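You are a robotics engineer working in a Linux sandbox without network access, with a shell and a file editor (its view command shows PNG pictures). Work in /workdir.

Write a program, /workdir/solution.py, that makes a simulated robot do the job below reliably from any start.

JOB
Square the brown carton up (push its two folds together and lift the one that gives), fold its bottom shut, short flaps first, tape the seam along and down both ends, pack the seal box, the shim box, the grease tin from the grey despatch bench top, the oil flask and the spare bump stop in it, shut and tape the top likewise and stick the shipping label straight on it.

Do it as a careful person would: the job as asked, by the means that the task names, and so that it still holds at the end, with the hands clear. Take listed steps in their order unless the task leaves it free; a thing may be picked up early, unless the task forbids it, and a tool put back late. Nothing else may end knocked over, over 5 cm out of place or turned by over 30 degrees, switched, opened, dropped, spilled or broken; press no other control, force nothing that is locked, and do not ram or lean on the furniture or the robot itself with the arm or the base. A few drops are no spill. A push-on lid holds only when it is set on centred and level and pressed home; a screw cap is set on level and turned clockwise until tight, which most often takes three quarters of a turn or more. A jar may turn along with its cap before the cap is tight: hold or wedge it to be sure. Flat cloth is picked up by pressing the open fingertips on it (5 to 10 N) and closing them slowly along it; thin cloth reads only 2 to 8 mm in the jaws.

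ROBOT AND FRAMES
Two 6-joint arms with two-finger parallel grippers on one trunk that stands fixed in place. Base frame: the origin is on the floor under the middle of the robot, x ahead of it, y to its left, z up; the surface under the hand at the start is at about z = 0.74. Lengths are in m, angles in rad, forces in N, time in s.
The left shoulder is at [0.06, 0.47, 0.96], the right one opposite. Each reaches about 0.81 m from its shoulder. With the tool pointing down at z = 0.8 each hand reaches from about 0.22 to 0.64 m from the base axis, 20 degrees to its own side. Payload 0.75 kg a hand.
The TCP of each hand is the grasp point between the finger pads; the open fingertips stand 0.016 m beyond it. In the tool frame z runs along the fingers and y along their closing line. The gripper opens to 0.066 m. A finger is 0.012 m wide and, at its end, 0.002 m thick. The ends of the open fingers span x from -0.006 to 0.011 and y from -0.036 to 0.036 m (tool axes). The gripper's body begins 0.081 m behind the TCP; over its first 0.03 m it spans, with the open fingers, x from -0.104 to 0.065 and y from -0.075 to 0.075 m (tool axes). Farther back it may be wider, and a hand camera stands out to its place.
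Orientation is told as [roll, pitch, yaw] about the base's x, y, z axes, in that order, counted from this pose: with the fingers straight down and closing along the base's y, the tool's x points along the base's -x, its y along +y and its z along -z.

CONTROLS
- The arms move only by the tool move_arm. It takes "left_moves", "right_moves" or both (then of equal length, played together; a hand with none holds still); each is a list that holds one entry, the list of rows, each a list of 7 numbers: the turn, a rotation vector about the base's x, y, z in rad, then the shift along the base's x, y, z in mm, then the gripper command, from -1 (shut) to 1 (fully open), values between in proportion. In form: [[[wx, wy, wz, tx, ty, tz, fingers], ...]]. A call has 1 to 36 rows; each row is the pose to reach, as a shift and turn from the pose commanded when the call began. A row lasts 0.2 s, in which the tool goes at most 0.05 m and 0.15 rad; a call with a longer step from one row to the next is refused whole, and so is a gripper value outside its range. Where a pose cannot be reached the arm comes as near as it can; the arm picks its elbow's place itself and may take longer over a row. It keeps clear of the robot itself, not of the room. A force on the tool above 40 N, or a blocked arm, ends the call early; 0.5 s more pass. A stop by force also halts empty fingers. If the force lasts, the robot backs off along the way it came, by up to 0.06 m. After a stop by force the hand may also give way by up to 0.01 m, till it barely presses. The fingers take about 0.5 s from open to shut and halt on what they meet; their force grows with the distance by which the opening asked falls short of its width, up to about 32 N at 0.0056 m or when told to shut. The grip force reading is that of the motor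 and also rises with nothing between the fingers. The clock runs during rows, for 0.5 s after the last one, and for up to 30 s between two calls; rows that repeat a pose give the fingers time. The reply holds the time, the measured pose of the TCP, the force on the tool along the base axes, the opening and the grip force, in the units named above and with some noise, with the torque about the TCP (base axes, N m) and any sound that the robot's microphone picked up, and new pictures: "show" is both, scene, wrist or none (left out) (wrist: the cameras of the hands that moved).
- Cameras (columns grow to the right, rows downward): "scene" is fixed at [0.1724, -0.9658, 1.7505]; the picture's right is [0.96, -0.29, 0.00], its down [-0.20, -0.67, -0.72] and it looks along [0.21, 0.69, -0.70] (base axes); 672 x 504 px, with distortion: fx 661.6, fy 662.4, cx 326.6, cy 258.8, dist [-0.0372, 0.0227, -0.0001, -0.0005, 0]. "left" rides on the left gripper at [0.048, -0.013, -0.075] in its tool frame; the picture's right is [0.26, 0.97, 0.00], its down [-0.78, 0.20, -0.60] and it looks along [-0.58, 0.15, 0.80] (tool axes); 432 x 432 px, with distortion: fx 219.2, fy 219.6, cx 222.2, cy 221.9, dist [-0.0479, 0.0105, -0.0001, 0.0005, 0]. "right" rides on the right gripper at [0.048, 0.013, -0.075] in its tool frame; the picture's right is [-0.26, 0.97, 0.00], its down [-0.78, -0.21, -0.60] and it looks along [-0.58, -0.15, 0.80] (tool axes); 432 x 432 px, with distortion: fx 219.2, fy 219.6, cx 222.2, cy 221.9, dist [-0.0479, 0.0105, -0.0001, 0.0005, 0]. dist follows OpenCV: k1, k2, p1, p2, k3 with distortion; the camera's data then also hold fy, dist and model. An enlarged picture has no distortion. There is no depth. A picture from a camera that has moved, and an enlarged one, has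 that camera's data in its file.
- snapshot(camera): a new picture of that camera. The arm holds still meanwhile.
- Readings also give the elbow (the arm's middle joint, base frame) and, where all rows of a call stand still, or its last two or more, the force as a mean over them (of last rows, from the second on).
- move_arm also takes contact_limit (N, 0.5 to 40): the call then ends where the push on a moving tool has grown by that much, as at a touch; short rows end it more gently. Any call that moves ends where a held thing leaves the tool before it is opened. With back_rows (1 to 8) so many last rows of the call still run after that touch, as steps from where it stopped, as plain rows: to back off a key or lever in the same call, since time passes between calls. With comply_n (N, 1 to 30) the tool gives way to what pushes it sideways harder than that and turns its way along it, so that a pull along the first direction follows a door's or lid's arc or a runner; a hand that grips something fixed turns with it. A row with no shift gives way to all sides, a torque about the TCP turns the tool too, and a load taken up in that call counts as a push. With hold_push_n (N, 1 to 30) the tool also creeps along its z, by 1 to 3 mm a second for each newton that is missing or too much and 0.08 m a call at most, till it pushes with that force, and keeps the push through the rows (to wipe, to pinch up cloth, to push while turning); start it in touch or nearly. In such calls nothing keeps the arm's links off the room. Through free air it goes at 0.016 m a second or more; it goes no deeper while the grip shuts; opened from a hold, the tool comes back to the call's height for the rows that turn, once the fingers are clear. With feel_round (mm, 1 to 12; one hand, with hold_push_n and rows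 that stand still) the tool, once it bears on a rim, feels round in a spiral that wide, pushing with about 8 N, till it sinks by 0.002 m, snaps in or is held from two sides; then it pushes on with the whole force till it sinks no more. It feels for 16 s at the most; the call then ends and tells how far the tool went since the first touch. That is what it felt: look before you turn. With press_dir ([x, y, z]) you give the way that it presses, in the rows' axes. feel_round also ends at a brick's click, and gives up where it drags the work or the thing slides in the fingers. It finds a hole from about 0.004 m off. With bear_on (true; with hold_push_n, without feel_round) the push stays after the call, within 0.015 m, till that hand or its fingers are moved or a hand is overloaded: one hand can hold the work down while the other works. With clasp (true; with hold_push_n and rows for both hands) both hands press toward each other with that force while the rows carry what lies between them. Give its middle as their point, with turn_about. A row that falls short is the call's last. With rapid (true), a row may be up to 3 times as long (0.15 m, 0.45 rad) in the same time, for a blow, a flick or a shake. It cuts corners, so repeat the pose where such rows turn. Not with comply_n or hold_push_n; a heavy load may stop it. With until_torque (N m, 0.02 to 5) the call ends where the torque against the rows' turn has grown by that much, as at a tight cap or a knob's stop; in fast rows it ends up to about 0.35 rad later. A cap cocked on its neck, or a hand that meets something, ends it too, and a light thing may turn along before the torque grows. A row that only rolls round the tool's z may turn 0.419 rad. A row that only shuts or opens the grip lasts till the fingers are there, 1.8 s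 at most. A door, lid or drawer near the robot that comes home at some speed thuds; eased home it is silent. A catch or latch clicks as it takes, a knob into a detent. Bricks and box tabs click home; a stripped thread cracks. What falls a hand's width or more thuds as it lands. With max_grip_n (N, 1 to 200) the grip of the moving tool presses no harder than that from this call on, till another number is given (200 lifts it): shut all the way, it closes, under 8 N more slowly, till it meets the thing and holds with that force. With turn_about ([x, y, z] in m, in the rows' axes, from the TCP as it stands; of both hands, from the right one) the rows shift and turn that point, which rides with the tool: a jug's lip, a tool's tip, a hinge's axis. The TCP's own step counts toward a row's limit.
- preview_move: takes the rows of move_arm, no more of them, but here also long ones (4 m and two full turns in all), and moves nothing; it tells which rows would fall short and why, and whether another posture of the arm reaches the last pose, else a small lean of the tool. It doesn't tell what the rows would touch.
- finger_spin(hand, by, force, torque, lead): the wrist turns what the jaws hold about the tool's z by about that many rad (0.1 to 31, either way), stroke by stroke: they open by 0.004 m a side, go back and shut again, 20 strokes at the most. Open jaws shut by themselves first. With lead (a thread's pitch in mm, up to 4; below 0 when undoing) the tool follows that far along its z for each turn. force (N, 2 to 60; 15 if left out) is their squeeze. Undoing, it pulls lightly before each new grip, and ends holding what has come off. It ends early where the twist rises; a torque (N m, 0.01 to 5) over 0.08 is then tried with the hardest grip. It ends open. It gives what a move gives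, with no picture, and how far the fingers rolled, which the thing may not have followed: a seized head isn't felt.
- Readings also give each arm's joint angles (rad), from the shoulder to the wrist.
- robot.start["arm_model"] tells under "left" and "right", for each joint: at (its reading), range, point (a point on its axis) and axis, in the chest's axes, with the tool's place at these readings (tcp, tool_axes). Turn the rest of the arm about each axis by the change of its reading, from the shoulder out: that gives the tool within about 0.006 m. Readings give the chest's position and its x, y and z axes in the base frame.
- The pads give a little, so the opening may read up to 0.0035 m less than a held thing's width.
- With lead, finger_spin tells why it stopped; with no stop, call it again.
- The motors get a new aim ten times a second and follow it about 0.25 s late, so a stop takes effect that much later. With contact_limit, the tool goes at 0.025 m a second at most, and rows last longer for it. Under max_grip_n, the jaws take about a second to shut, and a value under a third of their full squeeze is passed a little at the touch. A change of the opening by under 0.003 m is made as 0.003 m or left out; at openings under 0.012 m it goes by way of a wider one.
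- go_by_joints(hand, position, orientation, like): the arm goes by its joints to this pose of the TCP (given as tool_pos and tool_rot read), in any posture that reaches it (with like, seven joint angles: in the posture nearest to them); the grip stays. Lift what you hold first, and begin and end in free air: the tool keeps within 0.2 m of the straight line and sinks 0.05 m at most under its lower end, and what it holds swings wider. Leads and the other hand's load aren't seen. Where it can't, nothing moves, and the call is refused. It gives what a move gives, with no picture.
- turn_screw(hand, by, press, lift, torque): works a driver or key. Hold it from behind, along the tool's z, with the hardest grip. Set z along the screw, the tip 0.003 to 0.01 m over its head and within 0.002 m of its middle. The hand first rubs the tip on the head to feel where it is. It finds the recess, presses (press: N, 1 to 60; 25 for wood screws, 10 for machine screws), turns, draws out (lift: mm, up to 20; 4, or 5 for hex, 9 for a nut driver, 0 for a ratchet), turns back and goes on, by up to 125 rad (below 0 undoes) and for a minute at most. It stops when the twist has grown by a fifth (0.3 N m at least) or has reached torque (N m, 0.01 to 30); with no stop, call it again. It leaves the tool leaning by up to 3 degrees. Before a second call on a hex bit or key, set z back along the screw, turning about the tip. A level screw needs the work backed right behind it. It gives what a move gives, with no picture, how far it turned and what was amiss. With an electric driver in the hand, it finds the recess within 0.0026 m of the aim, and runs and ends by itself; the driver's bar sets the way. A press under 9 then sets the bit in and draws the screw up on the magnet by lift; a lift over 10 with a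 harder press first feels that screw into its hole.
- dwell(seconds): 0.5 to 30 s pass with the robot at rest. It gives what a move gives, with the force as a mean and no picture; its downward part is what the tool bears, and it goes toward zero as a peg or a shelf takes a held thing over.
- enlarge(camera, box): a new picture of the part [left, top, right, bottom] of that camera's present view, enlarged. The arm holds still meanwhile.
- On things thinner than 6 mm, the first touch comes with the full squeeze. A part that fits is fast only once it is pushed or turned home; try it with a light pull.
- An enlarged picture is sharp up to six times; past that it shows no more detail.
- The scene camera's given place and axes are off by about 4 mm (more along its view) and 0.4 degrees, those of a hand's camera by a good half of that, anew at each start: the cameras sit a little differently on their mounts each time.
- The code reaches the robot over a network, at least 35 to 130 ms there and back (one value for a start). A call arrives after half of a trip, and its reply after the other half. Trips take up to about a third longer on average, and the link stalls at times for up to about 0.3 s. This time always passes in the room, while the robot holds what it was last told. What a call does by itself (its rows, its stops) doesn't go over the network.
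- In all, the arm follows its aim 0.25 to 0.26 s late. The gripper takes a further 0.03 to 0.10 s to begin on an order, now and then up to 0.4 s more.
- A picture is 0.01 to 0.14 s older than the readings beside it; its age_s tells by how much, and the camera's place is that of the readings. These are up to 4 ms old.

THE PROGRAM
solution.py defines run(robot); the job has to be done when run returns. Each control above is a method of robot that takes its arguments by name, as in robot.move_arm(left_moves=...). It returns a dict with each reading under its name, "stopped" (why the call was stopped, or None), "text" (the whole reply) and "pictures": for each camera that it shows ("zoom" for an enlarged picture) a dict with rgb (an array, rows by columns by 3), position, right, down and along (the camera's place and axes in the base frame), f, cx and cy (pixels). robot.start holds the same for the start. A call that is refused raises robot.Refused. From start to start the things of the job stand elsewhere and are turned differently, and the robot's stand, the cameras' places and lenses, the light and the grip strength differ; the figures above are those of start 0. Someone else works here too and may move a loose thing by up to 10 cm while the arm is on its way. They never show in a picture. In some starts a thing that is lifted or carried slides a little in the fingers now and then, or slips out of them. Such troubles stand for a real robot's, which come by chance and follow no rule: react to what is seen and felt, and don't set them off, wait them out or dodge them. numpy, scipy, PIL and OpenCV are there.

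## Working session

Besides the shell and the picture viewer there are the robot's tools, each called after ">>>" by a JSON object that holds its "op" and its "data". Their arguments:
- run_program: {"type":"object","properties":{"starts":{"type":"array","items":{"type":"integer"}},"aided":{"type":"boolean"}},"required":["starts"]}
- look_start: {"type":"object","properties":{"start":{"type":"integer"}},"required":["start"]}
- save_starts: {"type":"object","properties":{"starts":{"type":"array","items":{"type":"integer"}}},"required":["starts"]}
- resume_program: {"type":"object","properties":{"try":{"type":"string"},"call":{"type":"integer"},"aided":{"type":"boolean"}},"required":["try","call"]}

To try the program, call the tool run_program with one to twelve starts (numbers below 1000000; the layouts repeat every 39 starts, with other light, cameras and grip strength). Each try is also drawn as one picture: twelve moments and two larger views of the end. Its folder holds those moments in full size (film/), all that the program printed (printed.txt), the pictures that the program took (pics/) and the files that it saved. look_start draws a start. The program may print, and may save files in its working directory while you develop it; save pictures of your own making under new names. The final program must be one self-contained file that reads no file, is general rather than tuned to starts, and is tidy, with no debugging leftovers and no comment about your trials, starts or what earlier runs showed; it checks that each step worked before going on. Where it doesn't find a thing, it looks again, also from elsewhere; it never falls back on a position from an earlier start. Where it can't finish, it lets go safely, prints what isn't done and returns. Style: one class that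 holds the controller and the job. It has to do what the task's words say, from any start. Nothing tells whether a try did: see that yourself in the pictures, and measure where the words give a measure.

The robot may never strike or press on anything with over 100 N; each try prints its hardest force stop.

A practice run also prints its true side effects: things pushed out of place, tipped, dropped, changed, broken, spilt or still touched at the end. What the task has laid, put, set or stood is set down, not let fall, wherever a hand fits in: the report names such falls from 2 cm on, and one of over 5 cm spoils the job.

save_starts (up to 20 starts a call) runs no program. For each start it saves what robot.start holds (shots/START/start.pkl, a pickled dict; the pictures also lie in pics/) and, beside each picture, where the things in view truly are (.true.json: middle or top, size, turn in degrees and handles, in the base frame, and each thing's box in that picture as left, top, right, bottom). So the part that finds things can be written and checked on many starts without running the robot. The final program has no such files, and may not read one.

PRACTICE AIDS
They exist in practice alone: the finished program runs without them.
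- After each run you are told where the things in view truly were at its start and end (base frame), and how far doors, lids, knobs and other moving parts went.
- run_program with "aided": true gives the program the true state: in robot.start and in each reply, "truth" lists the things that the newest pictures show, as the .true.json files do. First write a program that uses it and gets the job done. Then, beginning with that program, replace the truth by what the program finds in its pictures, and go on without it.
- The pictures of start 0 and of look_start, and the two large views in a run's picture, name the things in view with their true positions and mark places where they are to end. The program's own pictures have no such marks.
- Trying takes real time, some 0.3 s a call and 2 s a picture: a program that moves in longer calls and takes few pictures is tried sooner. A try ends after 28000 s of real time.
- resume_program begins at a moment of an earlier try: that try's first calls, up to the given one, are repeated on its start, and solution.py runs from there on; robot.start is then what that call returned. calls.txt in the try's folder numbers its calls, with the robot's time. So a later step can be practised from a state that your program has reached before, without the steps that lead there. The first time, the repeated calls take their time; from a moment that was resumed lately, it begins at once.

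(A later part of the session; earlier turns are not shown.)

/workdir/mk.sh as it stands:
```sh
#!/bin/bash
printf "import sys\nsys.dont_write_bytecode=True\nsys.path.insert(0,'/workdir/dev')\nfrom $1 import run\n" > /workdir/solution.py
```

View /workdir/tmp/m1.png

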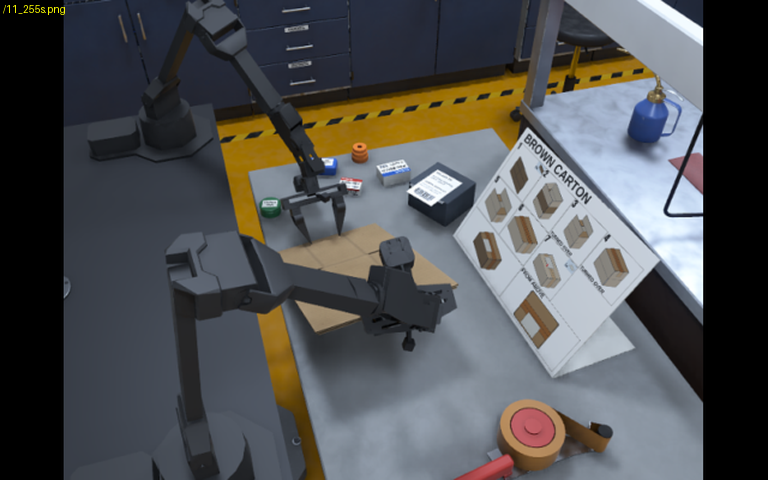

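```bash
cd /workdir; ls; wc -l src/*.py dev/*.py; cat cfg.sh log.sh res.sh; cat dev/j.py
```

```text
cfg.sh
dev
log.sh
mk.sh
pics
res.sh
runs
shots
solution.py
src
start0
tmp
tools_montage.py
   334 src/a_geom.py
   126 src/a_poses.py
   196 src/b_vision.py
   176 src/c_motion.py
   190 src/d_look.py
   242 src/e_bench.py
   197 src/f_carton.py
    68 src/g_tape.py
    97 src/h_job.py
   103 dev/base.py
    16 dev/body.py
    60 dev/cart.py
    35 dev/dry.py
     9 dev/dryq.py
    32 dev/e1.py
    14 dev/e10.py
    24 dev/e11.py
    23 dev/e12.py
     8 dev/e2.py
    24 dev/e3.py
    12 dev/e4.py
    11 dev/e5.py
    20 dev/e6.py
    25 dev/e7.py
    25 dev/e8.py
    32 dev/e9.py
    46 dev/f1.py
     8 dev/f10.py
     5 dev/f11.py
     7 dev/f12.py
    10 dev/f13.py
    12 dev/f14.py
    14 dev/f15.py
    23 dev/f2.py
    50 dev/f3.py
    16 dev/f4.py
    10 dev/f5.py
     5 dev/f6.py
    12 dev/f7.py
     7 dev/f8.py
     4 dev/f9.py
   138 dev/g.py
    11 dev/h1.py
    18 dev/h2.py
    87 dev/j.py
    71 dev/lab.py
     7 dev/m.py
    92 dev/mot.py
    13 dev/off.py
    14 dev/plot.py
  2779 total
#!/bin/bash
echo "$1" > /workdir/dev/cfg.json; /workdir/mk.sh j
#!/bin/bash
# log.sh run [tail] [exclude-pattern]
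for d in /workdir/runs/$1*; do echo "== $(basename $d)"; cut -c1-210 $d/log.txt | grep -vE "${3:-share|real}" | tail -${2:-40}; done
#!/bin/bash
# res.sh pattern start stop step cols scale
cd /workdir; R=$(ls -d runs/* | sort -V | tail -1); cut -c1-230 $R/log.txt | grep -v 'stops so far' | tail -${N:-60}; [ -n "$1" ] && python3 dev/m.py $(basename $R) "$@"; true
from lab import *
import traceback,functools
CFG=json.load(open('/workdir/dev/cfg.json'))
TN={'label':'shipping label','tape gun':'red tape gun'}
def where(e): return [f'{x.name}' for x in traceback.extract_tb(e.__traceback__) if '_cls' in x.filename][-5:]
class J(Lab):
    verbose=False
    def call(s,name,**k):
        r=Packer.call(s,name,**k); s.n+=1; s.take(r); s.raw=r
        ex=[l[:200] for l in r['text'].split('\n') if not l.startswith(('time_s','left_','right_','chest','left joints','right joints','taken','stops so')) and name!='enlarge']
        if ex: s.p('text',ex)
        if name=='move_arm':
            F={h:np.linalg.norm(r[h+'_force']) for h in SIDE}
            who=[x.name for x in traceback.extract_stack() if '_cls' in x.filename and x.name not in('move','play','swing','roll','call')][-1]
            if (s.verbose and who!='travel') or max(F.values())>24: s.st(' ',who)
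            if who in CFG.get('film',[]): s.film()
        return r
    def move(s,**k):
        who=[x.name for x in traceback.extract_stack() if '_cls' in x.filename and x.name not in('roll',)][-1]
        P={h:np.reshape(k[h],(-1,4,4)) for h in SIDE if h in k}; n=max([1]+[len(p) for p in P.values()]); st=CFG.get('split',{}).get(who)
        if not st or n==1: return super().move(**k)
        for i in range(0,n,st): super().move(**{**k,**{h:p[i:i+st] for h,p in P.items()},'free':k.get('free',()) if i+st>=n else ()})
    def film(s):
        P=s.carton[:3,3]; r=CFG.get('r',.24); keep=dict(s.state); s.truth={}
        if not hasattr(s,'sc'): s.sc={k:v for k,v in s.robot.snapshot(camera='scene')['pictures']['scene'].items() if k not in('rgb','truth')}; s.n+=1
        q=apply(inverse(camera_pose(s.sc)),P); u=q[:2]/q[2]*s.sc['f']+[s.sc['cx'],s.sc['cy']]; w=r/q[2]*s.sc['f']; u=np.clip(u,w,[672-w,504-w])
        s.call('enlarge',camera='scene',box=[int(a) for a in np.r_[u-w,u+w]]); C,th,f=s.tell('   film',())
        if C is not None: s.p('      tips',*[(apply(inverse(C)@s.tool(h),FINGERTIP)*1e3).round(0) for h in SIDE])
    def locate(s,*a,**k):
        before=s.carton; s.truth={k:v for k,v in s.truth.items() if not any(w in k for w in('wall','flap','carton'))}; s.tag='locate'
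        try: share=super().locate(*a,**k)
        finally:
            C,th,f=s.true_carton(); s.tag=''
            if C is not None:
                if C[:3,2]@s.carton[:3,2]<0: C=C@pose(axes=rot(X*np.pi)); f=f[[6,5,4,7,2,1,0,3]]; th=np.pi-th
                d=difference(C,s.carton)*[1e3,1e3,1e3,57.3,57.3,57.3]; m=difference(before,s.carton)*[1e3,1e3,1e3,57.3,57.3,57.3]
                s.p('locate',s.carton[:2,3],f'{bearing(s.carton[:,0])/DEG:.0f} err',d.round(0)[[0,1,2,5]],'moved',m.round(0)[[0,1,5]],f'th {s.corner/DEG:.0f}/{th/DEG:.0f}',(s.flaps[:4]/DEG).round(0).astype(int),(f/DEG).round(0).astype(int))
        s.p(f'  share {share:.2f}'); return share
    def find_near(s,name,views,*a):
        P=super().find_near(name,views,*a); t=s.truth.get(TN.get(name,name))
        if P is None: s.p('find',name,'NONE',t and t['centre'])
        elif t: s.p('find',name,P[:2,3],f'{bearing(P[:,0])/DEG:.0f} err',((P[:2,3]-t['centre'][:2])*1e3).round(0),f"{wrap(bearing(P[:,0])/DEG-t['yaw']-90*(name=='label'),180):.0f}" if 'tin' not in name and 'bump' not in name else '',f"tilt {t['tilt']}" if t['tilt'] else '')
        return P
    def recover(s,e):
        s.p('RECOVER',e,where(e)); s.st()
        if CFG.get('fatal'): raise KeyboardInterrupt
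        return super().recover(e)
    def plan(s):
        t=time.time(); super().plan(); f=lambda P:f'({P[0,3]:.2f},{P[1,3]:.2f},{bearing(P[:,0])/DEG:.0f})'
        s.p('plan',f(s.fold_place),f(s.work_place),f(s.pack_place),f'edges {s.near_edge:.2f} {s.left_edge:.2f} t {time.time()-t:.1f}',[n for n in SLOTS if not s.ready(n,s.places[n])])
    def set_down(s,hand,place):
        s.p('set_down',hand,s.held[hand][0],place[:2,3]); return super().set_down(hand,place)
    def gun_true(s,guess):
        t=s.truth['red tape gun']; hb=np.array([.1535,.0625,.029])
        def res(x):
            G=nudged(guess,x); R=G[:3,:3]
            return np.r_[(apply(G,[0,0,.029])-t['centre'])*1e3,(apply(G,[-.094,-.0165,.029])-t['handles'][0])*1e3,np.degrees(np.arccos(np.clip(R[2,2],-1,1)))-t['tilt'],
              np.degrees(wrap(np.arctan2(R[1,0],R[0,0])-DEG*t['yaw']))*np.hypot(R[0,0],R[1,0]),(2*np.abs(R[2])@hb-np.diff(t['foot_top_z'])[0])*500,x[3:]]
        return nudged(guess,least_squares(res,np.zeros(6)).x)
    def gun_note(s,tag):
        if 'red tape gun' in s.fresh:
            G=s.gun_true(s.tool('right')@s.held['right'][1]); g=inverse(G)@s.tool('right')
            s.p(tag,'gun in hand',(difference(gun_grasp(52,-.043,.022),g)*[1e3,1e3,1e3,57.3,57.3,57.3]).round(1)); return inverse(g)
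    if not hasattr(Packer,'sight_gun'):
      def sight_gun(s):
        got=None
        for k,(x,z,dip,turn) in enumerate(((.16,.16,90,0),(.14,.09,90,60),(.14,.09,90,-60),(.16,.12,90,0))):
            G=gun_frame(s.carton,x,z,dip); G=turned(G,Z*turn*DEG,apply(G,ROLLER)); T=G@inverse(s.held['right'][1])
            if joints_for('right',T)[1]<.05: s.p('no',k); continue
            s.travel(right=T); s.tag=f'gun{k}'
            for c in('left','scene'):
                s.picture(c); s.views[-1].update(held=s.held['right'][1],carton=s.carton); g=s.gun_note(f'{k} {c}'); got=got if g is None else g
        s.tag=''
        if got is not None: s.held['right']='tape gun',got
def run(robot):
    res=CFG.get('resume'); s=J(robot,resume=res); go=not res; s.verbose=False
    try:
        for name,step,*a in s.steps():
            if go:
                s.verbose=name in CFG.get('verbose',[]); t=time.time(); s.attempt(step,*a); s.ck(name); s.p(f'  real {time.time()-t:.0f}')
                if name==CFG.get('stop'): break
            go=go or name==res[1]
        s.withdraw(*SIDE); s.p('END')
    except Trouble as e: s.p('TROUBLE',e,where(e)); s.st()
    except KeyboardInterrupt: pass
    except Exception: s.p(traceback.format_exc()[-1500:])
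    s.save()
```

```bash
cd /workdir; cat src/a_geom.py src/a_poses.py
```

```text
from itertools import islice, product

import cv2
import numpy as np
from scipy.ndimage import map_coordinates
from scipy.spatial.transform import Rotation

X, Y, Z = np.eye(3)
DEG = np.pi / 180
CUBE = np.array(list(np.ndindex(2, 2, 2))) * 2.0 - 1
TABLE = 0.74
SIDE = {"left": 1, "right": -1}
CAMERAS = ("left", "right", "scene")
OTHER = {"left": "right", "right": "left"}
RAMP = 0.006 * np.arange(15)
JOINT_LOW = np.array([-3.05, -1.815, 0.035, -3.05, 0.2, -3.05])
JOINT_HIGH = np.array([3.05, 1.22, 3.106, 3.05, 2.199, 3.05])
STIFFNESS = np.array([50, 250, 260, 75, 250, 8.6])
TOOL_DOWN = np.diag([-1.0, 1.0, -1.0])
FINGERTIP = np.array([0.0025, 0.0, 0.016])
FINGER_BALLS = [(0.001, 0.011, 0.005), (0.004, -0.004, 0.01), (0.007, -0.024, 0.016), (0.011, -0.048, 0.022)]

# Carton: inner length and width, card thickness, and for the long and the short sides the
# crease's distance from the walls' middle and the flap's length.
LENGTH, WIDTH, CARD = 0.24, 0.17, 0.0035
CREASE, FLAP, SLOT = (0.051, 0.047), (0.085, 0.086), 0.004
ON_FLAPS, ON_END = CREASE[0] + FLAP[0], CREASE[0] + CARD
OPEN, SHUT = np.zeros(4), np.full(4, np.pi / 2)
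LABEL_Y = 0.038

# Each item's place in the carton, and the hand's lean and tilt (degrees) that let it in between the flaps.
SLOTS = {"seal box": (-0.035, -0.04, 0, -24), "shim box": (-0.083, 0.013, -24, 8), "grease tin": (0.08, 0.012, 38, 8),
         "oil flask": (0.0, 0.04, 9, 24), "spare bump stop": (0.034, -0.04, 21, -26)}

# The tape gun in its own frame (x along the handle, z along the roll's axle): its roller, and balls that cover it.
ROLLER = np.array([0.1415, -0.05, 0.029])
GUN_BALLS = np.array([[0.036, 0.01, 0.029, 0.056], [*ROLLER, 0.028], [0.1, -0.03, 0.029, 0.03], [-0.14, -0.0165, 0.029, 0.02]])

# Ranges of hue and saturation, and the least brightness against the bench.
COLOURS = {"card": ((24, 42), (0.2, 0.52), 0.15), "tape": ((20, 35.5), (0.53, 0.84), 0.3),
           "orange": ((13, 28), (0.5, 2), 0.3), "red": ((-14, 11), (0.22, 2), 0.4), "green": ((120, 165), (0.17, 2), 0.25),
           "blue": ((208, 236), (0.2, 2), 0.6), "grey": ((-99, 399), (-1, 0.14), 0.66)}

# Patterns of things seen from above. A part is a colour map, a weight, a shape and the holes in that shape;
# a shape is a disc (x, y, radius) or a rectangle (x, y, half length, half width).
BLANK = [("card", 1, (0, 0, 0.205, 0.136)), ("card", -0.7, (0, 0, 0.245, 0.176), (0, 0, 0.205, 0.136))]
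BOARD = [("light", 4, (0.006, 0, 0.006, 0.21)), ("light", -3, (-0.006, 0, 0.006, 0.21)), ("grey", 2, (-0.006, 0, 0.006, 0.21)),
         ("light", 1, (0.04, 0, 0.04, 0.21))]


def striped_box(colour, length, width):
    box, stripe = (0, 0, length, width), (0, 0.74 * width, length, 0.26 * width)
    white, around = (0, -0.26 * width, length, 0.74 * width), (0, -0.26 * width - 0.004, length + 0.006, 0.74 * width + 0.002)
    return [(colour, 1, stripe), (colour, -1, (0, 0.74 * width, length + 0.008, 0.26 * width + 0.008), stripe),
            ("light", 0.7, white), ("light", -0.7, around, box), (colour, -1, around)]


# Things on the bench: half length, half width, height and pattern.
THINGS = {
    "seal box": (0.0375, 0.025, 0.032, striped_box("blue", 0.0375, 0.025)),
    "shim box": (0.0275, 0.02, 0.022, striped_box("red", 0.0275, 0.02)),
    "grease tin": (0.0255, 0.0255, 0.026, [("green", 1.4, (0, 0, 0.0255), (0, 0, 0.019)), ("green", -0.6, (0, 0, 0.011)),
                                           ("green", -0.7, (0, 0, 0.031), (0, 0, 0.0255))]),
    "oil flask": (0.047, 0.022, 0.03, [("blue", 1, (-0.011, 0, 0.036, 0.022), (-0.011, 0, 0.029, 0.015)),
                                       ("blue", -0.5, (-0.011, 0, 0.028, 0.014)), ("dark", 0.3, (0.04, 0, 0.006, 0.009)),
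                                       ("blue", -0.5, (-0.011, 0, 0.042, 0.028), (-0.011, 0, 0.036, 0.022))]),
    "spare bump stop": (0.022, 0.022, 0.04, [("orange", 1, (0, 0, 0.019), (0, 0, 0.007)), ("orange", -0.6, (0, 0, 0.03), (0, 0, 0.022)),
                                             ("light", -0.1, (0, 0, 0.006)), ("light", 0.1, (0, 0, 0.018), (0, 0, 0.007)),
                                             ("dark", 0.3, (0, 0, 0.006)), ("dark", -0.3, (0, 0, 0.018), (0, 0, 0.007))]),
    "label": (0.057, 0.038, 0.075, [("light", 1.3, (0, 0, 0.057, 0.038), (0, 0, 0.05, 0.031)),
                                    ("light", -1.3, (0, 0, 0.064, 0.045), (0, 0, 0.057, 0.038)),
                                    ("dark", 0.4, (0.025, 0, 0.056, 0.058), (0, 0, 0.06, 0.04))]),
    "tape gun": (0.1535, 0.0625, 0.05, [("red", 0.5, (0.036, 0.01, 0.037)), ("red", -0.4, (0.036, 0.01, 0.05), (0.036, 0.01, 0.038)),
                                        ("red", 0.7, (-0.089, -0.0165, 0.064, 0.0105)),
                                        ("red", -0.7, (-0.093, -0.0165, 0.068, 0.018), (-0.089, -0.0165, 0.064, 0.0105))]),
}


class Trouble(Exception):
    """A step of the job cannot be finished."""


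# ---------------------------------------------------------------- geometry


def rot(vector):
    return cv2.Rodrigues(np.asarray(vector, float))[0]


def rotvec(matrix):
    return Rotation.from_matrix(matrix[:3, :3]).as_rotvec()


def unit(vector):
    return np.asarray(vector, float) / np.linalg.norm(vector)


def wrap(angle, period=2 * np.pi):
    return (angle + period / 2) % period - period / 2


def heading(angle):
    return np.array([np.cos(angle), np.sin(angle), 0.0])


def bearing(vector):
    return np.arctan2(vector[1], vector[0])


def pose(position=(0, 0, 0), axes=np.eye(3)):
    result = np.eye(4)
    result[:3, :3], result[:3, 3] = axes, position
    return result


def inverse(frame):
    return pose(-frame[:3, :3].T @ frame[:3, 3], frame[:3, :3].T)


def apply(frame, points):
    return np.asarray(points, float) @ frame[:3, :3].T + frame[:3, 3]


def shifted(frame, step):
    return pose(step) @ frame


def turned(frame, vector, about):
    return pose(about - rot(vector) @ about, rot(vector)) @ frame


def nudged(frame, change):
    """The frame shifted by change[:3] and turned in its place by change[3:]."""
    return pose(frame[:3, 3] + change[:3], rot(change[3:]) @ frame[:3, :3])


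def difference(start, end):
    return np.r_[end[:3, 3] - start[:3, 3], rotvec(end[:3, :3] @ start[:3, :3].T)]


def blend(start, end, share):
    return nudged(start, difference(start, end) * share)


def axes(z, x):
    """Axes with z as given and x as near as can be to the given one."""
    z = unit(z)
    x = unit(x - z * np.dot(x, z))
    return np.c_[x, np.cross(z, x), z]


def tip_pose(point, z, x):
    """Tool pose with the middle between the fingertips at point."""
    return pose(point, axes(z, x)) @ pose(-FINGERTIP)


def slope(towards, angle):
    """Direction that runs along towards and dips by angle."""
    return np.cos(angle) * unit(towards) - np.sin(angle) * Z


# ---------------------------------------------------------------- arms


def shoulder(hand):
    return np.array([0.06, 0.47 * SIDE[hand], 0.96])


def chain(hand, joints):
    """Tool pose, elbow and wrist for the six joint angles."""
    turn = -SIDE[hand] * Z
    upper = rot(turn * joints[0]) @ rot(Y * joints[1])
    fore = upper @ rot(Y * joints[2])
    tool = fore @ rot(turn * joints[3]) @ rot(Y * joints[4]) @ rot(turn * joints[5])
    elbow = shoulder(hand) + upper @ [0.06, 0, 0.3]
    wrist = elbow + 0.3 * fore[:, 2]
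    return pose(wrist + 0.2 * tool[:, 2], tool), elbow, wrist


def forward(hand, joints):
    return chain(hand, joints)[0]


def lag(hand, joints, way):
    """How far the soft joints trail their command, by weight and by friction, when turning that way."""

    def height(angles):
        tool, elbow, wrist = chain(hand, angles)
        return 0.3 * elbow[2] + 0.3 * wrist[2] + 0.4 * tool[2, 3]

    weight = np.array([height(joints + step) - height(joints) for step in 1e-4 * np.eye(6)]) / 1e-4
    friction = np.abs(weight) * [0, 0.029, 0.022, 0.02, 0, 0] + [0.0022, 0.0028, 0.003, 0.002, 0.004, 0.002]
    return weight * [0, 0.052, 0.037, 0.1, 0.04, 0] + way * friction


def joints_for(hand, frame, near=np.zeros(6)):
    """Joint angles for a tool pose that follow on from near, and their margin (below 0: out of reach).

    The wrist is always bent the same way, so that it never has to pass through straight.
    """
    sign = -SIDE[hand]
    wrist = frame[:3, 3] - 0.2 * frame[:3, 2] - shoulder(hand)
    upper, crook, reach = np.hypot(0.06, 0.3), np.arctan2(0.06, 0.3), np.linalg.norm(wrist)
    bend = np.arccos(np.clip((reach**2 - upper**2 - 0.09) / (0.6 * upper), -1, 1))
    lean = np.arctan2(np.hypot(*wrist[:2]), wrist[2]) - np.arctan2(0.3 * np.sin(bend), upper + 0.3 * np.cos(bend))
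    rest = (rot(Z * bearing(wrist)) @ rot(Y * (lean + bend))).T @ frame[:3, :3]
    joints = np.array([sign * bearing(wrist), lean - crook, bend + crook, sign * bearing(rest[:, 2]),
                       np.arccos(np.clip(rest[2, 2], -1, 1)), sign * bearing(rest[2] * [-1, 1, 0])])
    joints[[3, 5]] = near[[3, 5]] + wrap(joints[[3, 5]] - near[[3, 5]])
    return joints, min((joints - JOINT_LOW).min(), (JOINT_HIGH - joints).min(), 10 * (0.603 - reach))


def pressed(hand, frame, force, point=FINGERTIP):
    """The pose to aim at so that the soft arm, held up at frame, pushes with this force at a point of the tool."""
    joints = joints_for(hand, frame)[0]
    levers = [apply(forward(hand, joints + step), point) - apply(frame, point) for step in 1e-4 * np.eye(6)]
    return forward(hand, joints + np.array(levers) @ force / 1e-4 / STIFFNESS)


def leaned(hand, frame, reach=0.59):
    """The pose, leaned about its TCP towards the shoulder as far as the arm's length asks."""
    for _ in range(45):
        if np.linalg.norm(apply(frame, -0.2 * Z) - shoulder(hand)) <= reach:
            break
        frame = nudged(frame, np.r_[0, 0, 0, 2 * DEG * unit(np.cross(shoulder(hand) - frame[:3, 3], frame[:3, 2]))])
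    return frame


def room(hand, frames):
    """The arm's least margin on a way through these poses."""
    joints, least = joints_for(hand, frames[0])
    for start, end in zip(frames, frames[1:]):
        for share in (0.25, 0.5, 0.75, 1):
            joints, margin = joints_for(hand, blend(start, end, share), joints)
            least = min(least, margin)
    return least


def arm_balls(hand, joints, opening=0.066, load=()):
    """Middles and radii of balls that cover the fingers, what they hold, the hand and the forearm."""
    tool, elbow, wrist = chain(hand, joints)
    balls = [*load, [0.052, 0, -0.08, 0.022], [-0.095, 0, -0.113, 0.028], [-0.055, 0, -0.113, 0.028],
             [-0.012, 0, -0.115, 0.034], [0, 0, -0.17, 0.034], [0, 0, -0.21, 0.042]]
    for y in (-1, 1):
        balls += [[0.0025, y * (opening / 2 + out), z, radius] for out, z, radius in FINGER_BALLS]
        balls += [[0, y * 0.062, -0.082, 0.02], [0, y * 0.025, -0.082, 0.02]]
    balls = np.array(balls)
    return np.r_[apply(tool, balls[:, :3]), np.linspace(wrist, elbow, 7)[1:]], np.r_[balls[:, 3], [0.045] * 6]


def block_gap(block, points):
    """Distances of points from a block (its frame and half sizes), below 0 inside it."""
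    beyond = np.abs(apply(inverse(block[0]), points)) - block[1]
    return np.linalg.norm(np.maximum(beyond, 0), axis=-1) + np.minimum(beyond.max(axis=-1), 0)


def board(foot, half_width):
    """The block behind the face of the leaflet's board, which leans back from its foot."""
    return foot @ pose(axes=rot(Y * 36 * DEG)) @ pose([0.15, 0, 0.165]), [0.15, half_width, 0.165]


# ---------------------------------------------------------------- carton


def carton_panels(frame, corner=np.pi / 2, flaps=np.zeros(8)):
    """Middles, axes and half sizes of the four walls, the four upper and the four lower flaps.

    The frame lies in the middle of the walls, x along the long ones and z along the creases between
    them. Each group runs -y, +x, +y, -x. Corner is the angle between the walls, 0 when flat.
    """
    across = np.array([np.cos(corner), np.sin(corner), 0.0])
    middles, turns, halves = np.zeros((12, 3)), np.zeros((12, 3, 3)), np.zeros((12, 3))
    for i in range(4):
        sign, short = (1 if i < 2 else -1), i % 2
        along, size = (sign * across, WIDTH) if short else (sign * X, LENGTH)
        foot = sign * X * LENGTH / 2 if short else -sign * across * WIDTH / 2
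        out = np.array([along[1], -along[0], 0.0])
        middles[i], turns[i], halves[i] = foot + out * CARD / 2, [along, Z, out], [size / 2, CREASE[short], CARD / 2]
        for k, up in ((4 + i, Z), (8 + i, -Z)):
            cos, sin = np.cos(flaps[k - 4]), np.sin(flaps[k - 4])
            run, face = cos * up - sin * out, cos * out + sin * up
            middles[k] = foot + up * CREASE[short] + run * FLAP[short] / 2 + face * CARD / 2
            turns[k], halves[k] = [along, run, face], [size / 2 - SLOT, FLAP[short] / 2, CARD / 2]
    return apply(frame, middles), turns @ frame[:3, :3].T, halves


def lying(fold, corner):
    """The carton's frame when it lies on a long wall whose left fold is at this frame on the bench."""
    return fold @ pose([(LENGTH + WIDTH * np.cos(corner)) / 2, 0, CARD + WIDTH / 2 * np.sin(corner)], np.c_[X, Z, -Y])


def standing(x, y, turn, height):
    return pose([x, y, TABLE + height], rot(Z * turn))


def corners(boxes):
    middles, turns, halves = boxes
    return middles[:, None] + (CUBE * halves[:, None]) @ turns


def grounded(frame, corner, flaps):
    """The carton's frame, raised or lowered until the carton rests on the bench."""
    return shifted(frame, (TABLE - corners(carton_panels(frame, corner, flaps))[..., 2].min()) * Z)


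def carton_block(frame, corner, flaps):
    points = corners(carton_panels(np.eye(4), corner, flaps)).reshape(-1, 3)
    return frame @ pose((points.max(axis=0) + points.min(axis=0)) / 2), np.ptp(points, axis=0) / 2


def carton_points(frame, corner=np.pi / 2, flaps=np.zeros(8)):
    """Points spread over all the carton's panels."""
    middles, turns, halves = carton_panels(frame, corner, flaps)
    spots = np.array([[x, y, 0] for x in np.linspace(-1, 1, 7) for y in (-1, 0, 1)])
    return (middles[:, None] + (spots * halves[:, None]) @ turns).reshape(-1, 3)


def thing_block(name, place):
    """The block that a thing takes up; the label's block is that of its feeder."""
    length, width, height, _ = THINGS[name]
    if name == "label":
        return place @ pose([0.0135, 0, height / 2]), np.array([0.072, 0.062, height / 2])
    return place @ pose(height / 2 * Z), np.array([length, width, height / 2])


def thing_balls(name):
    """Balls that cover a thing, in its own frame."""
    length, width, height, _ = THINGS[name]
    return GUN_BALLS if name == "tape gun" else [[x * (length - width), 0, height / 2, 1.3 * width] for x in (-1, 1)]


def slid(frame, change):
    """The frame shifted over the bench by change[:2] and turned about the upright by change[2]."""
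    return nudged(frame, np.r_[change[:2], 0, 0, 0, change[2]])
# ---------------------------------------------------------------- poses of the hands at work


def at_left_fold(fold, x, z, dip):
    """The left fingertips on the bench as a stop for the flat carton's left fold."""
    return fold @ tip_pose([x - 0.006 * np.sin(dip), 0, z + 0.006 * np.cos(dip)], slope(X, dip), X)


def at_right_fold(fold, corner, push, lift=0.0):
    """The right fingertips against the right fold, which has risen with the walls."""
    spot = [LENGTH + WIDTH * np.cos(corner) - push + 0.0044, 0, WIDTH * np.sin(corner) + lift + 0.0041]
    return fold @ tip_pose(spot, slope(-X, 47 * DEG), -Z)


def hooked(fold, corner, push=0.0, lift=0.0):
    """The right hand with one finger on either side of the risen fold."""
    dip = 68 * DEG
    spot = np.array([LENGTH + WIDTH * np.cos(corner) - 0.066 / np.sin(dip) - push, 0, 2 * CARD + WIDTH * np.sin(corner) + lift])
    return fold @ tip_pose(spot + 0.033 * np.array([np.sin(dip), 0, -np.cos(dip)]), slope(-X, dip), -Y)


def on_blank(hand, fold, x, z):
    """An open hand on top of the flat carton."""
    return fold @ tip_pose([x, 0, 0.013 + z], slope([SIDE[hand], 0.6, 0], 68 * DEG), -Z)


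def at_end_wall(hand, carton, spot, tilt, gap=0.0, roll=1):
    """Open fingertips on the hand's own end wall, in line with a spot inside the carton."""
    reach = LENGTH / 2 + CARD + gap + 0.006 * abs(np.sin(tilt))
    return carton @ tip_pose(spot - SIDE[hand] * reach * X, slope(SIDE[hand] * X, tilt), -roll * Z)


def standing_up(tube):
    """The way of the lying carton onto its far flaps, and the spot to hold it by."""
    way = [tube]
    for angle in np.linspace(0, np.pi / 2, 7):
        frame = tube @ pose(axes=rot(-X * angle))
        frame[2, 3] = TABLE + (WIDTH / 2 + CARD) * np.cos(angle) + ON_FLAPS * np.sin(angle)
        way.append(shifted(frame, 0.02 * Z))
    return way + [frame], np.array([0, 0.028, 0.02])


def shifting(start, end):
    """The way of the standing carton to another place, and the spot to hold it by."""
    height = max(start[2, 3] + 0.015, TABLE + ON_END + 0.06)
    over = [shifted(blend(start, end, share), (height - start[2, 3]) * Z) for share in np.linspace(0, 1, 6)]
    return [start, *over, shifted(end, 0.012 * Z), end], 0.028 * Z


def turning_over(start, end):
    """The way of the carton from its open flaps onto its shut end, rolling in the air, and the spot to hold it by."""
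    middle = standing(end[0, 3], start[1, 3], -90 * DEG, 0.19)
    way = [start] + [blend(shifted(start, 0.02 * Z), middle, share) for share in (0, 0.25, 0.5, 0.75)]
    way += [middle @ pose(axes=rot(-X * roll * DEG)) for roll in range(0, 181, 18)]
    end = end @ pose(axes=rot(X * np.pi))
    return way + [blend(way[-1], shifted(end, 0.015 * Z), share) for share in (0.33, 0.67, 1)] + [end], -0.02 * Z


def on_flap(side, angle, radius, lean, press=0.0):
    """A spot on the outer face of an upper flap (0 to 3), and a tool's z and x there."""
    out, short = heading((side - 1) * np.pi / 2), side % 2
    z, x = -np.sin(lean) * out - np.cos(lean) * Z, np.sin(lean) * Z - np.cos(lean) * out
    run, face = np.cos(angle) * Z - np.sin(angle) * out, np.cos(angle) * out + np.sin(angle) * Z
    crease = out * (LENGTH if short else WIDTH) / 2 + Z * CREASE[short]
    return crease + radius * run + face * (CARD + 0.006 * abs(x @ face) - press), z, x


def on_short_flap(hand, carton, degrees, press=0.0):
    radius = np.interp(degrees, [100, 150], [0.06, 0.068])
    return carton @ tip_pose(*on_flap(2 + SIDE[hand], degrees * DEG, radius, 18 * DEG, press))


def on_long_flap(hand, carton, degrees, press=0.0):
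    """The shut right hand on its long flap; the open left hand on its own, and at last astride the seam."""
    angle = degrees * DEG
    if hand == "right":
        spot, z, _ = on_flap(0, angle, 0.056, 12 * DEG, press + 0.004 * np.cos(angle))
        return carton @ tip_pose(spot + 0.015 * X, rot(Y * 25 * DEG) @ z, -X)
    roll = rot(-X * np.interp(degrees, [0, 55, 90], [5, 25, 0]) * DEG)
    spot = on_flap(2, angle, 0.054, 0, press)[0] - 0.006 * np.cos(angle) * np.array([0, np.cos(angle), np.sin(angle)])
    return carton @ pose(spot - 0.015 * X - 0.033 * roll[:, 1], roll @ axes(slope(X, 42 * DEG), -Z)) @ pose(-FINGERTIP)


def beside_seam(carton, press):
    """The left hand on the shut carton, clear of the tape gun's track."""
    return carton @ tip_pose([-0.03, 0.064, ON_END + 0.003 - press], slope(-Y, 55 * DEG), -Y)


def gun_frame(carton, x, z, dip):
    """The tape gun in the seam's plane with its roller at x, z of the carton, pointing along the seam and dipping."""
    return carton @ pose([x, 0, z], axes(-Y, slope(X, dip * DEG))) @ pose(-ROLLER)


def gun_grasp(lean, x=-0.042, z=0.025):
    """The tool across the handle, in the tape gun's frame."""
    return pose([x, -0.0165, z], axes(slope(X, (90 - lean) * DEG), X))


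def hand_axes(lean, tilt):
    """A tool that points down, leans back about its closing line and tilts sideways (degrees)."""
    return rot(X * tilt * DEG) @ axes(slope(X, (90 - lean) * DEG), -X)


def in_slot(carton, name, held=None):
    """The tool pose that sets an item, held at that frame of the tool, down at its place in the carton."""
    x, y, lean, tilt = SLOTS[name]
    turn, half = hand_axes(lean, tilt), np.array(THINGS[name][:3]) * [1, 1, 0.5]
    held = pose(FINGERTIP, hand_axes(lean, 0).T) @ pose(-half[2] * Z) if held is None else held
    points = apply(held, CUBE * half + half[2] * Z) @ turn.T
    return carton @ pose([x - points[:, 0].mean(), y - turn[1] @ FINGERTIP, 0.003 - CREASE[1] - points[:, 2].min()], turn)


def at_label(label, back=0.0, up=0.0):
    """The left hand with a finger under and one over the edge of the label that overhangs its feeder."""
    return label @ tip_pose([-0.045 - back, 0, 0.075 + up], slope(X, 20 * DEG), Y)


def laying_label(carton, x, z):
    return carton @ tip_pose([x, LABEL_Y, ON_END + z], slope(X, 25 * DEG), Y)


def dabbing(carton, x, y, z):
    """The shut right hand over a spot of the label."""
    return carton @ tip_pose([x, LABEL_Y + y, ON_END + z], slope([-0.3, 1, 0], 65 * DEG), X)
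```

```bash
cd /workdir; cat src/c_motion.py
```

```text
class Packer:
    """Moves the two arms, looks through the cameras and does the job."""

    def __init__(self, robot):
        self.robot = robot
        self.state = dict(robot.start)
        self.errors = {camera: np.zeros(18) for camera in CAMERAS}
        self.way = {hand: np.zeros(6) for hand in SIDE}
        self.grip = {hand: 1.0 for hand in SIDE}
        self.goal = {hand: self.tool(hand) for hand in SIDE}
        self.aim, self.command, self.places, self.held = {}, {}, {}, {}
        self.blocks = {"bench": (pose([0.7, 0, 0.37]), [0.48, 2, 0.37]), "stand": (pose([-0.2, 0, 0.415]), [0.383, 0.61, 0.415]),
                       "board": board(pose([0.53, -0.15, TABLE]), 0.45), "unseen": (pose([0.45, -0.2, TABLE]), [0.3, 0.7, 0.085])}
        self.blocks.update({hand + " shoulder": (pose(shoulder(hand) - 0.04 * Z), [0.055, 0.055, 0.09]) for hand in SIDE})
        self.rest_free(SIDE)
        self.mount = {hand: inverse(self.reading(hand)) @ camera_pose(robot.start["pictures"][hand]) for hand in SIDE}
        self.grey = {camera: np.float32([140, 145, 155]) for camera in CAMERAS}

    # ------------------------------------------------------------ readings

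    def call(self, name, **arguments):
        reply = getattr(self.robot, name)(**arguments)
        self.state.update(reply)
        return reply

    def reading(self, hand):
        turn = Rotation.from_euler("xyz", self.state[hand + "_tool_rot"]).as_matrix()
        return pose(self.state[hand + "_tool_pos"], turn @ TOOL_DOWN)

    def joints(self, hand):
        return joints_for(hand, self.reading(hand))[0]

    def tool(self, hand):
        """Where the tool truly is."""
        return true_pose(hand, self.errors[hand], self.joints(hand))

    def solve(self, hand, frame, near):
        """Joint readings at which the tool is truly at frame."""
        errors = self.errors[hand]
        joints, margin = joints_for(hand, inverse(arm_foot(hand, errors)) @ frame, near)
        if margin < -0.1:
            raise Trouble(f"the {hand} arm cannot reach {frame[:3, 3].round(2)}")
        return joints - errors[:6]

    # ------------------------------------------------------------ moving

    def rest_free(self, hands):
        """These hands touch nothing, so their readings tell where their commands lie."""
        for hand in hands:
            self.aim[hand] = self.joints(hand)
            self.command[hand] = forward(hand, self.aim[hand] + lag(hand, self.aim[hand], self.way[hand]))

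    def play(self, rows, grip, **options):
        """Sends the arms through rows of joint angles."""
        self.grip.update(grip or {})
        for first in range(0, len(next(iter(rows.values()))), 36):
            moves = {}
            for hand in rows:
                start, steps = self.command[hand], []
                for joints in rows[hand][first:first + 36]:
                    self.way[hand] = np.clip(self.way[hand] + (joints - self.aim[hand]) / 0.002, -1, 1)
                    step = difference(self.command[hand], forward(hand, joints + lag(hand, joints, self.way[hand])))
                    step /= max(1, np.linalg.norm(step[:3]) / 0.049, np.linalg.norm(step[3:]) / 0.148)
                    self.aim[hand], self.command[hand] = joints, nudged(self.command[hand], step)
                    step = difference(start, self.command[hand])
                    steps.append(np.r_[step[3:], 1000 * step[:3], self.grip[hand]].tolist())
                moves[hand + "_moves"] = [steps]
            reply = self.call("move_arm", **moves, **options)
            if reply["stopped"]:
                for hand in SIDE:
                    self.aim[hand], self.command[hand] = self.joints(hand), self.reading(hand)
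                    self.goal[hand] = self.tool(hand)
                raise Trouble(f"a move was stopped ({reply['stopped']})")
            self.rest_free([hand for hand in rows if f"{hand} hand out of reach" in reply["text"]])

    def move(self, speed=0.15, spin=0.6, grip=None, rest=1, free=(), options=None, **paths):
        """Takes each named hand along straight lines through its pose or poses, both in step.

        The hands in free touch nothing at the end.
        """
        paths = {hand: list(np.reshape(path, (-1, 4, 4))) for hand, path in paths.items()}
        legs = max([1] + [len(path) for path in paths.values()])
        for hand in grip or {}:
            paths.setdefault(hand, [self.goal[hand]] * legs)
        times, routes, rows = np.full(legs, 1e-3), {}, {}
        for hand, path in paths.items():
            routes[hand] = [true_pose(hand, self.errors[hand], self.aim[hand])] + path
            steps = np.array([difference(a, b) for a, b in zip(routes[hand], path)])
            times = np.max([times, np.linalg.norm(steps[:, :3], axis=1) / speed,
                            np.linalg.norm(steps[:, 3:], axis=1) / spin], axis=0)
        clock = np.linspace(0, times.sum(), int(times.sum() / 0.2) + 2)[1:]
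        marks = np.r_[np.interp(clock, np.r_[0, np.cumsum(times)], np.arange(legs + 1)), [legs] * rest]
        for hand, route in routes.items():
            joints, rows[hand] = self.aim[hand], []
            for mark in marks:
                leg = min(int(mark), legs - 1)
                joints = self.solve(hand, blend(route[leg], route[leg + 1], mark - leg), joints)
                rows[hand].append(joints)
        self.goal.update({hand: path[-1] for hand, path in paths.items()})
        self.play(rows, grip, **(options or {}))
        self.rest_free(free)

    def swing(self, grip=None, **targets):
        """Takes each named hand through free air by its joints to its pose."""
        ends, count = {}, 1
        self.goal.update(targets)
        for hand, frame in targets.items():
            start, end = self.aim[hand], self.solve(hand, frame, np.zeros(6))
            way = [forward(hand, joints) for joints in np.linspace(start, end, 11)]
            steps = np.array([difference(a, b) for a, b in zip(way, way[1:])])
            count = max(count, 10 * np.linalg.norm(steps[:, :3], axis=1).max() / 0.045,
                        10 * np.linalg.norm(steps[:, 3:], axis=1).max() / 0.14, np.abs(end - start).max() / 0.2)
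            ends[hand] = start, end
        rows = {hand: [*np.linspace(start, end, int(count) + 2)[1:], end] for hand, (start, end) in ends.items()}
        self.play(rows, grip)
        self.rest_free(targets)

    def balls(self, hand, joints):
        """Middles and radii of balls that cover an arm and what it holds."""
        load = []
        if hand in self.held:
            name, frame = self.held[hand]
            load = [[*apply(frame, ball[:3]), ball[3]] for ball in thing_balls(name)]
        middles, radii = arm_balls(hand, joints + self.errors[hand][:6], 0.033 * (self.grip[hand] + 1), load)
        return apply(arm_foot(hand, self.errors[hand]), middles), radii

    def clearance(self, hand, joints, other):
        """The gap between an arm and anything known on the bench or the other arm, at these joint angles of both."""
        middles, radii = self.balls(hand, joints)
        others, sizes = self.balls(OTHER[hand], other)
        gaps = np.linalg.norm(middles[:, None] - others, axis=2).T - sizes[:, None] - 0.02
        return (np.vstack([gaps] + [block_gap(block, middles) for block in self.blocks.values()]) - radii).min()

    def travel(self, grip=None, margin=0.025, **targets):
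        """Takes each named hand straight up, over whatever lies between, and straight down to its pose."""
        starts, ends = {}, {}
        ways = {hand: np.linspace(self.aim[hand], self.solve(hand, targets[hand], np.zeros(6)) if hand in targets else self.aim[hand], 15)
                for hand in SIDE}
        for hand, target in targets.items():
            best = None
            for up, down in sorted(np.ndindex(6, 6), key=sum):
                start = leaned(hand, shifted(self.goal[hand], 0.05 * up * Z)) if up else self.goal[hand]
                end = leaned(hand, shifted(target, 0.05 * down * Z)) if down else target
                if min(room(hand, [self.goal[hand], start]) if up else 0, room(hand, [end, target])) < -0.05:
                    continue
                way = np.linspace(self.solve(hand, start, self.aim[hand]), self.solve(hand, end, np.zeros(6)), 15)
                gaps = np.array([self.clearance(hand, *both) for both in zip(way, ways[OTHER[hand]])])
                short = (np.minimum(margin, np.minimum(gaps[0] + RAMP, gaps[-1] + RAMP[::-1])) - gaps).max()
                if best is None or short < best[0]:
                    best = short, start, end, way
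                if short <= 0:
                    break
            if best is None or best[0] > margin:
                raise Trouble(f"the {hand} hand has no free way to {target[:3, 3].round(2)}")
            _, starts[hand], ends[hand], ways[hand] = best
        if any(starts[hand] is not self.goal[hand] for hand in targets):
            self.move(free=targets, speed=0.2, rest=0, **starts)
        self.swing(grip, **ends)
        if any(ends[hand] is not targets[hand] for hand in targets):
            self.move(free=targets, **targets)

    def settle(self, *hands):
        """Brings hands that touch nothing exactly to their goals."""
        for _ in range(2):
            off = [hand for hand in hands if np.linalg.norm((self.tool(hand) - self.goal[hand])[:3, 3]) > 0.002]
            if off:
                self.move(free=off, **{hand: self.goal[hand] for hand in off})

    def back_off(self, hand, distance):
        return self.goal[hand] @ pose(-distance * Z)

    def raised(self, hand, height):
        return leaned(hand, shifted(self.goal[hand], height * Z))

    def opening(self, hand):
        return self.state[hand + "_opening"]
```

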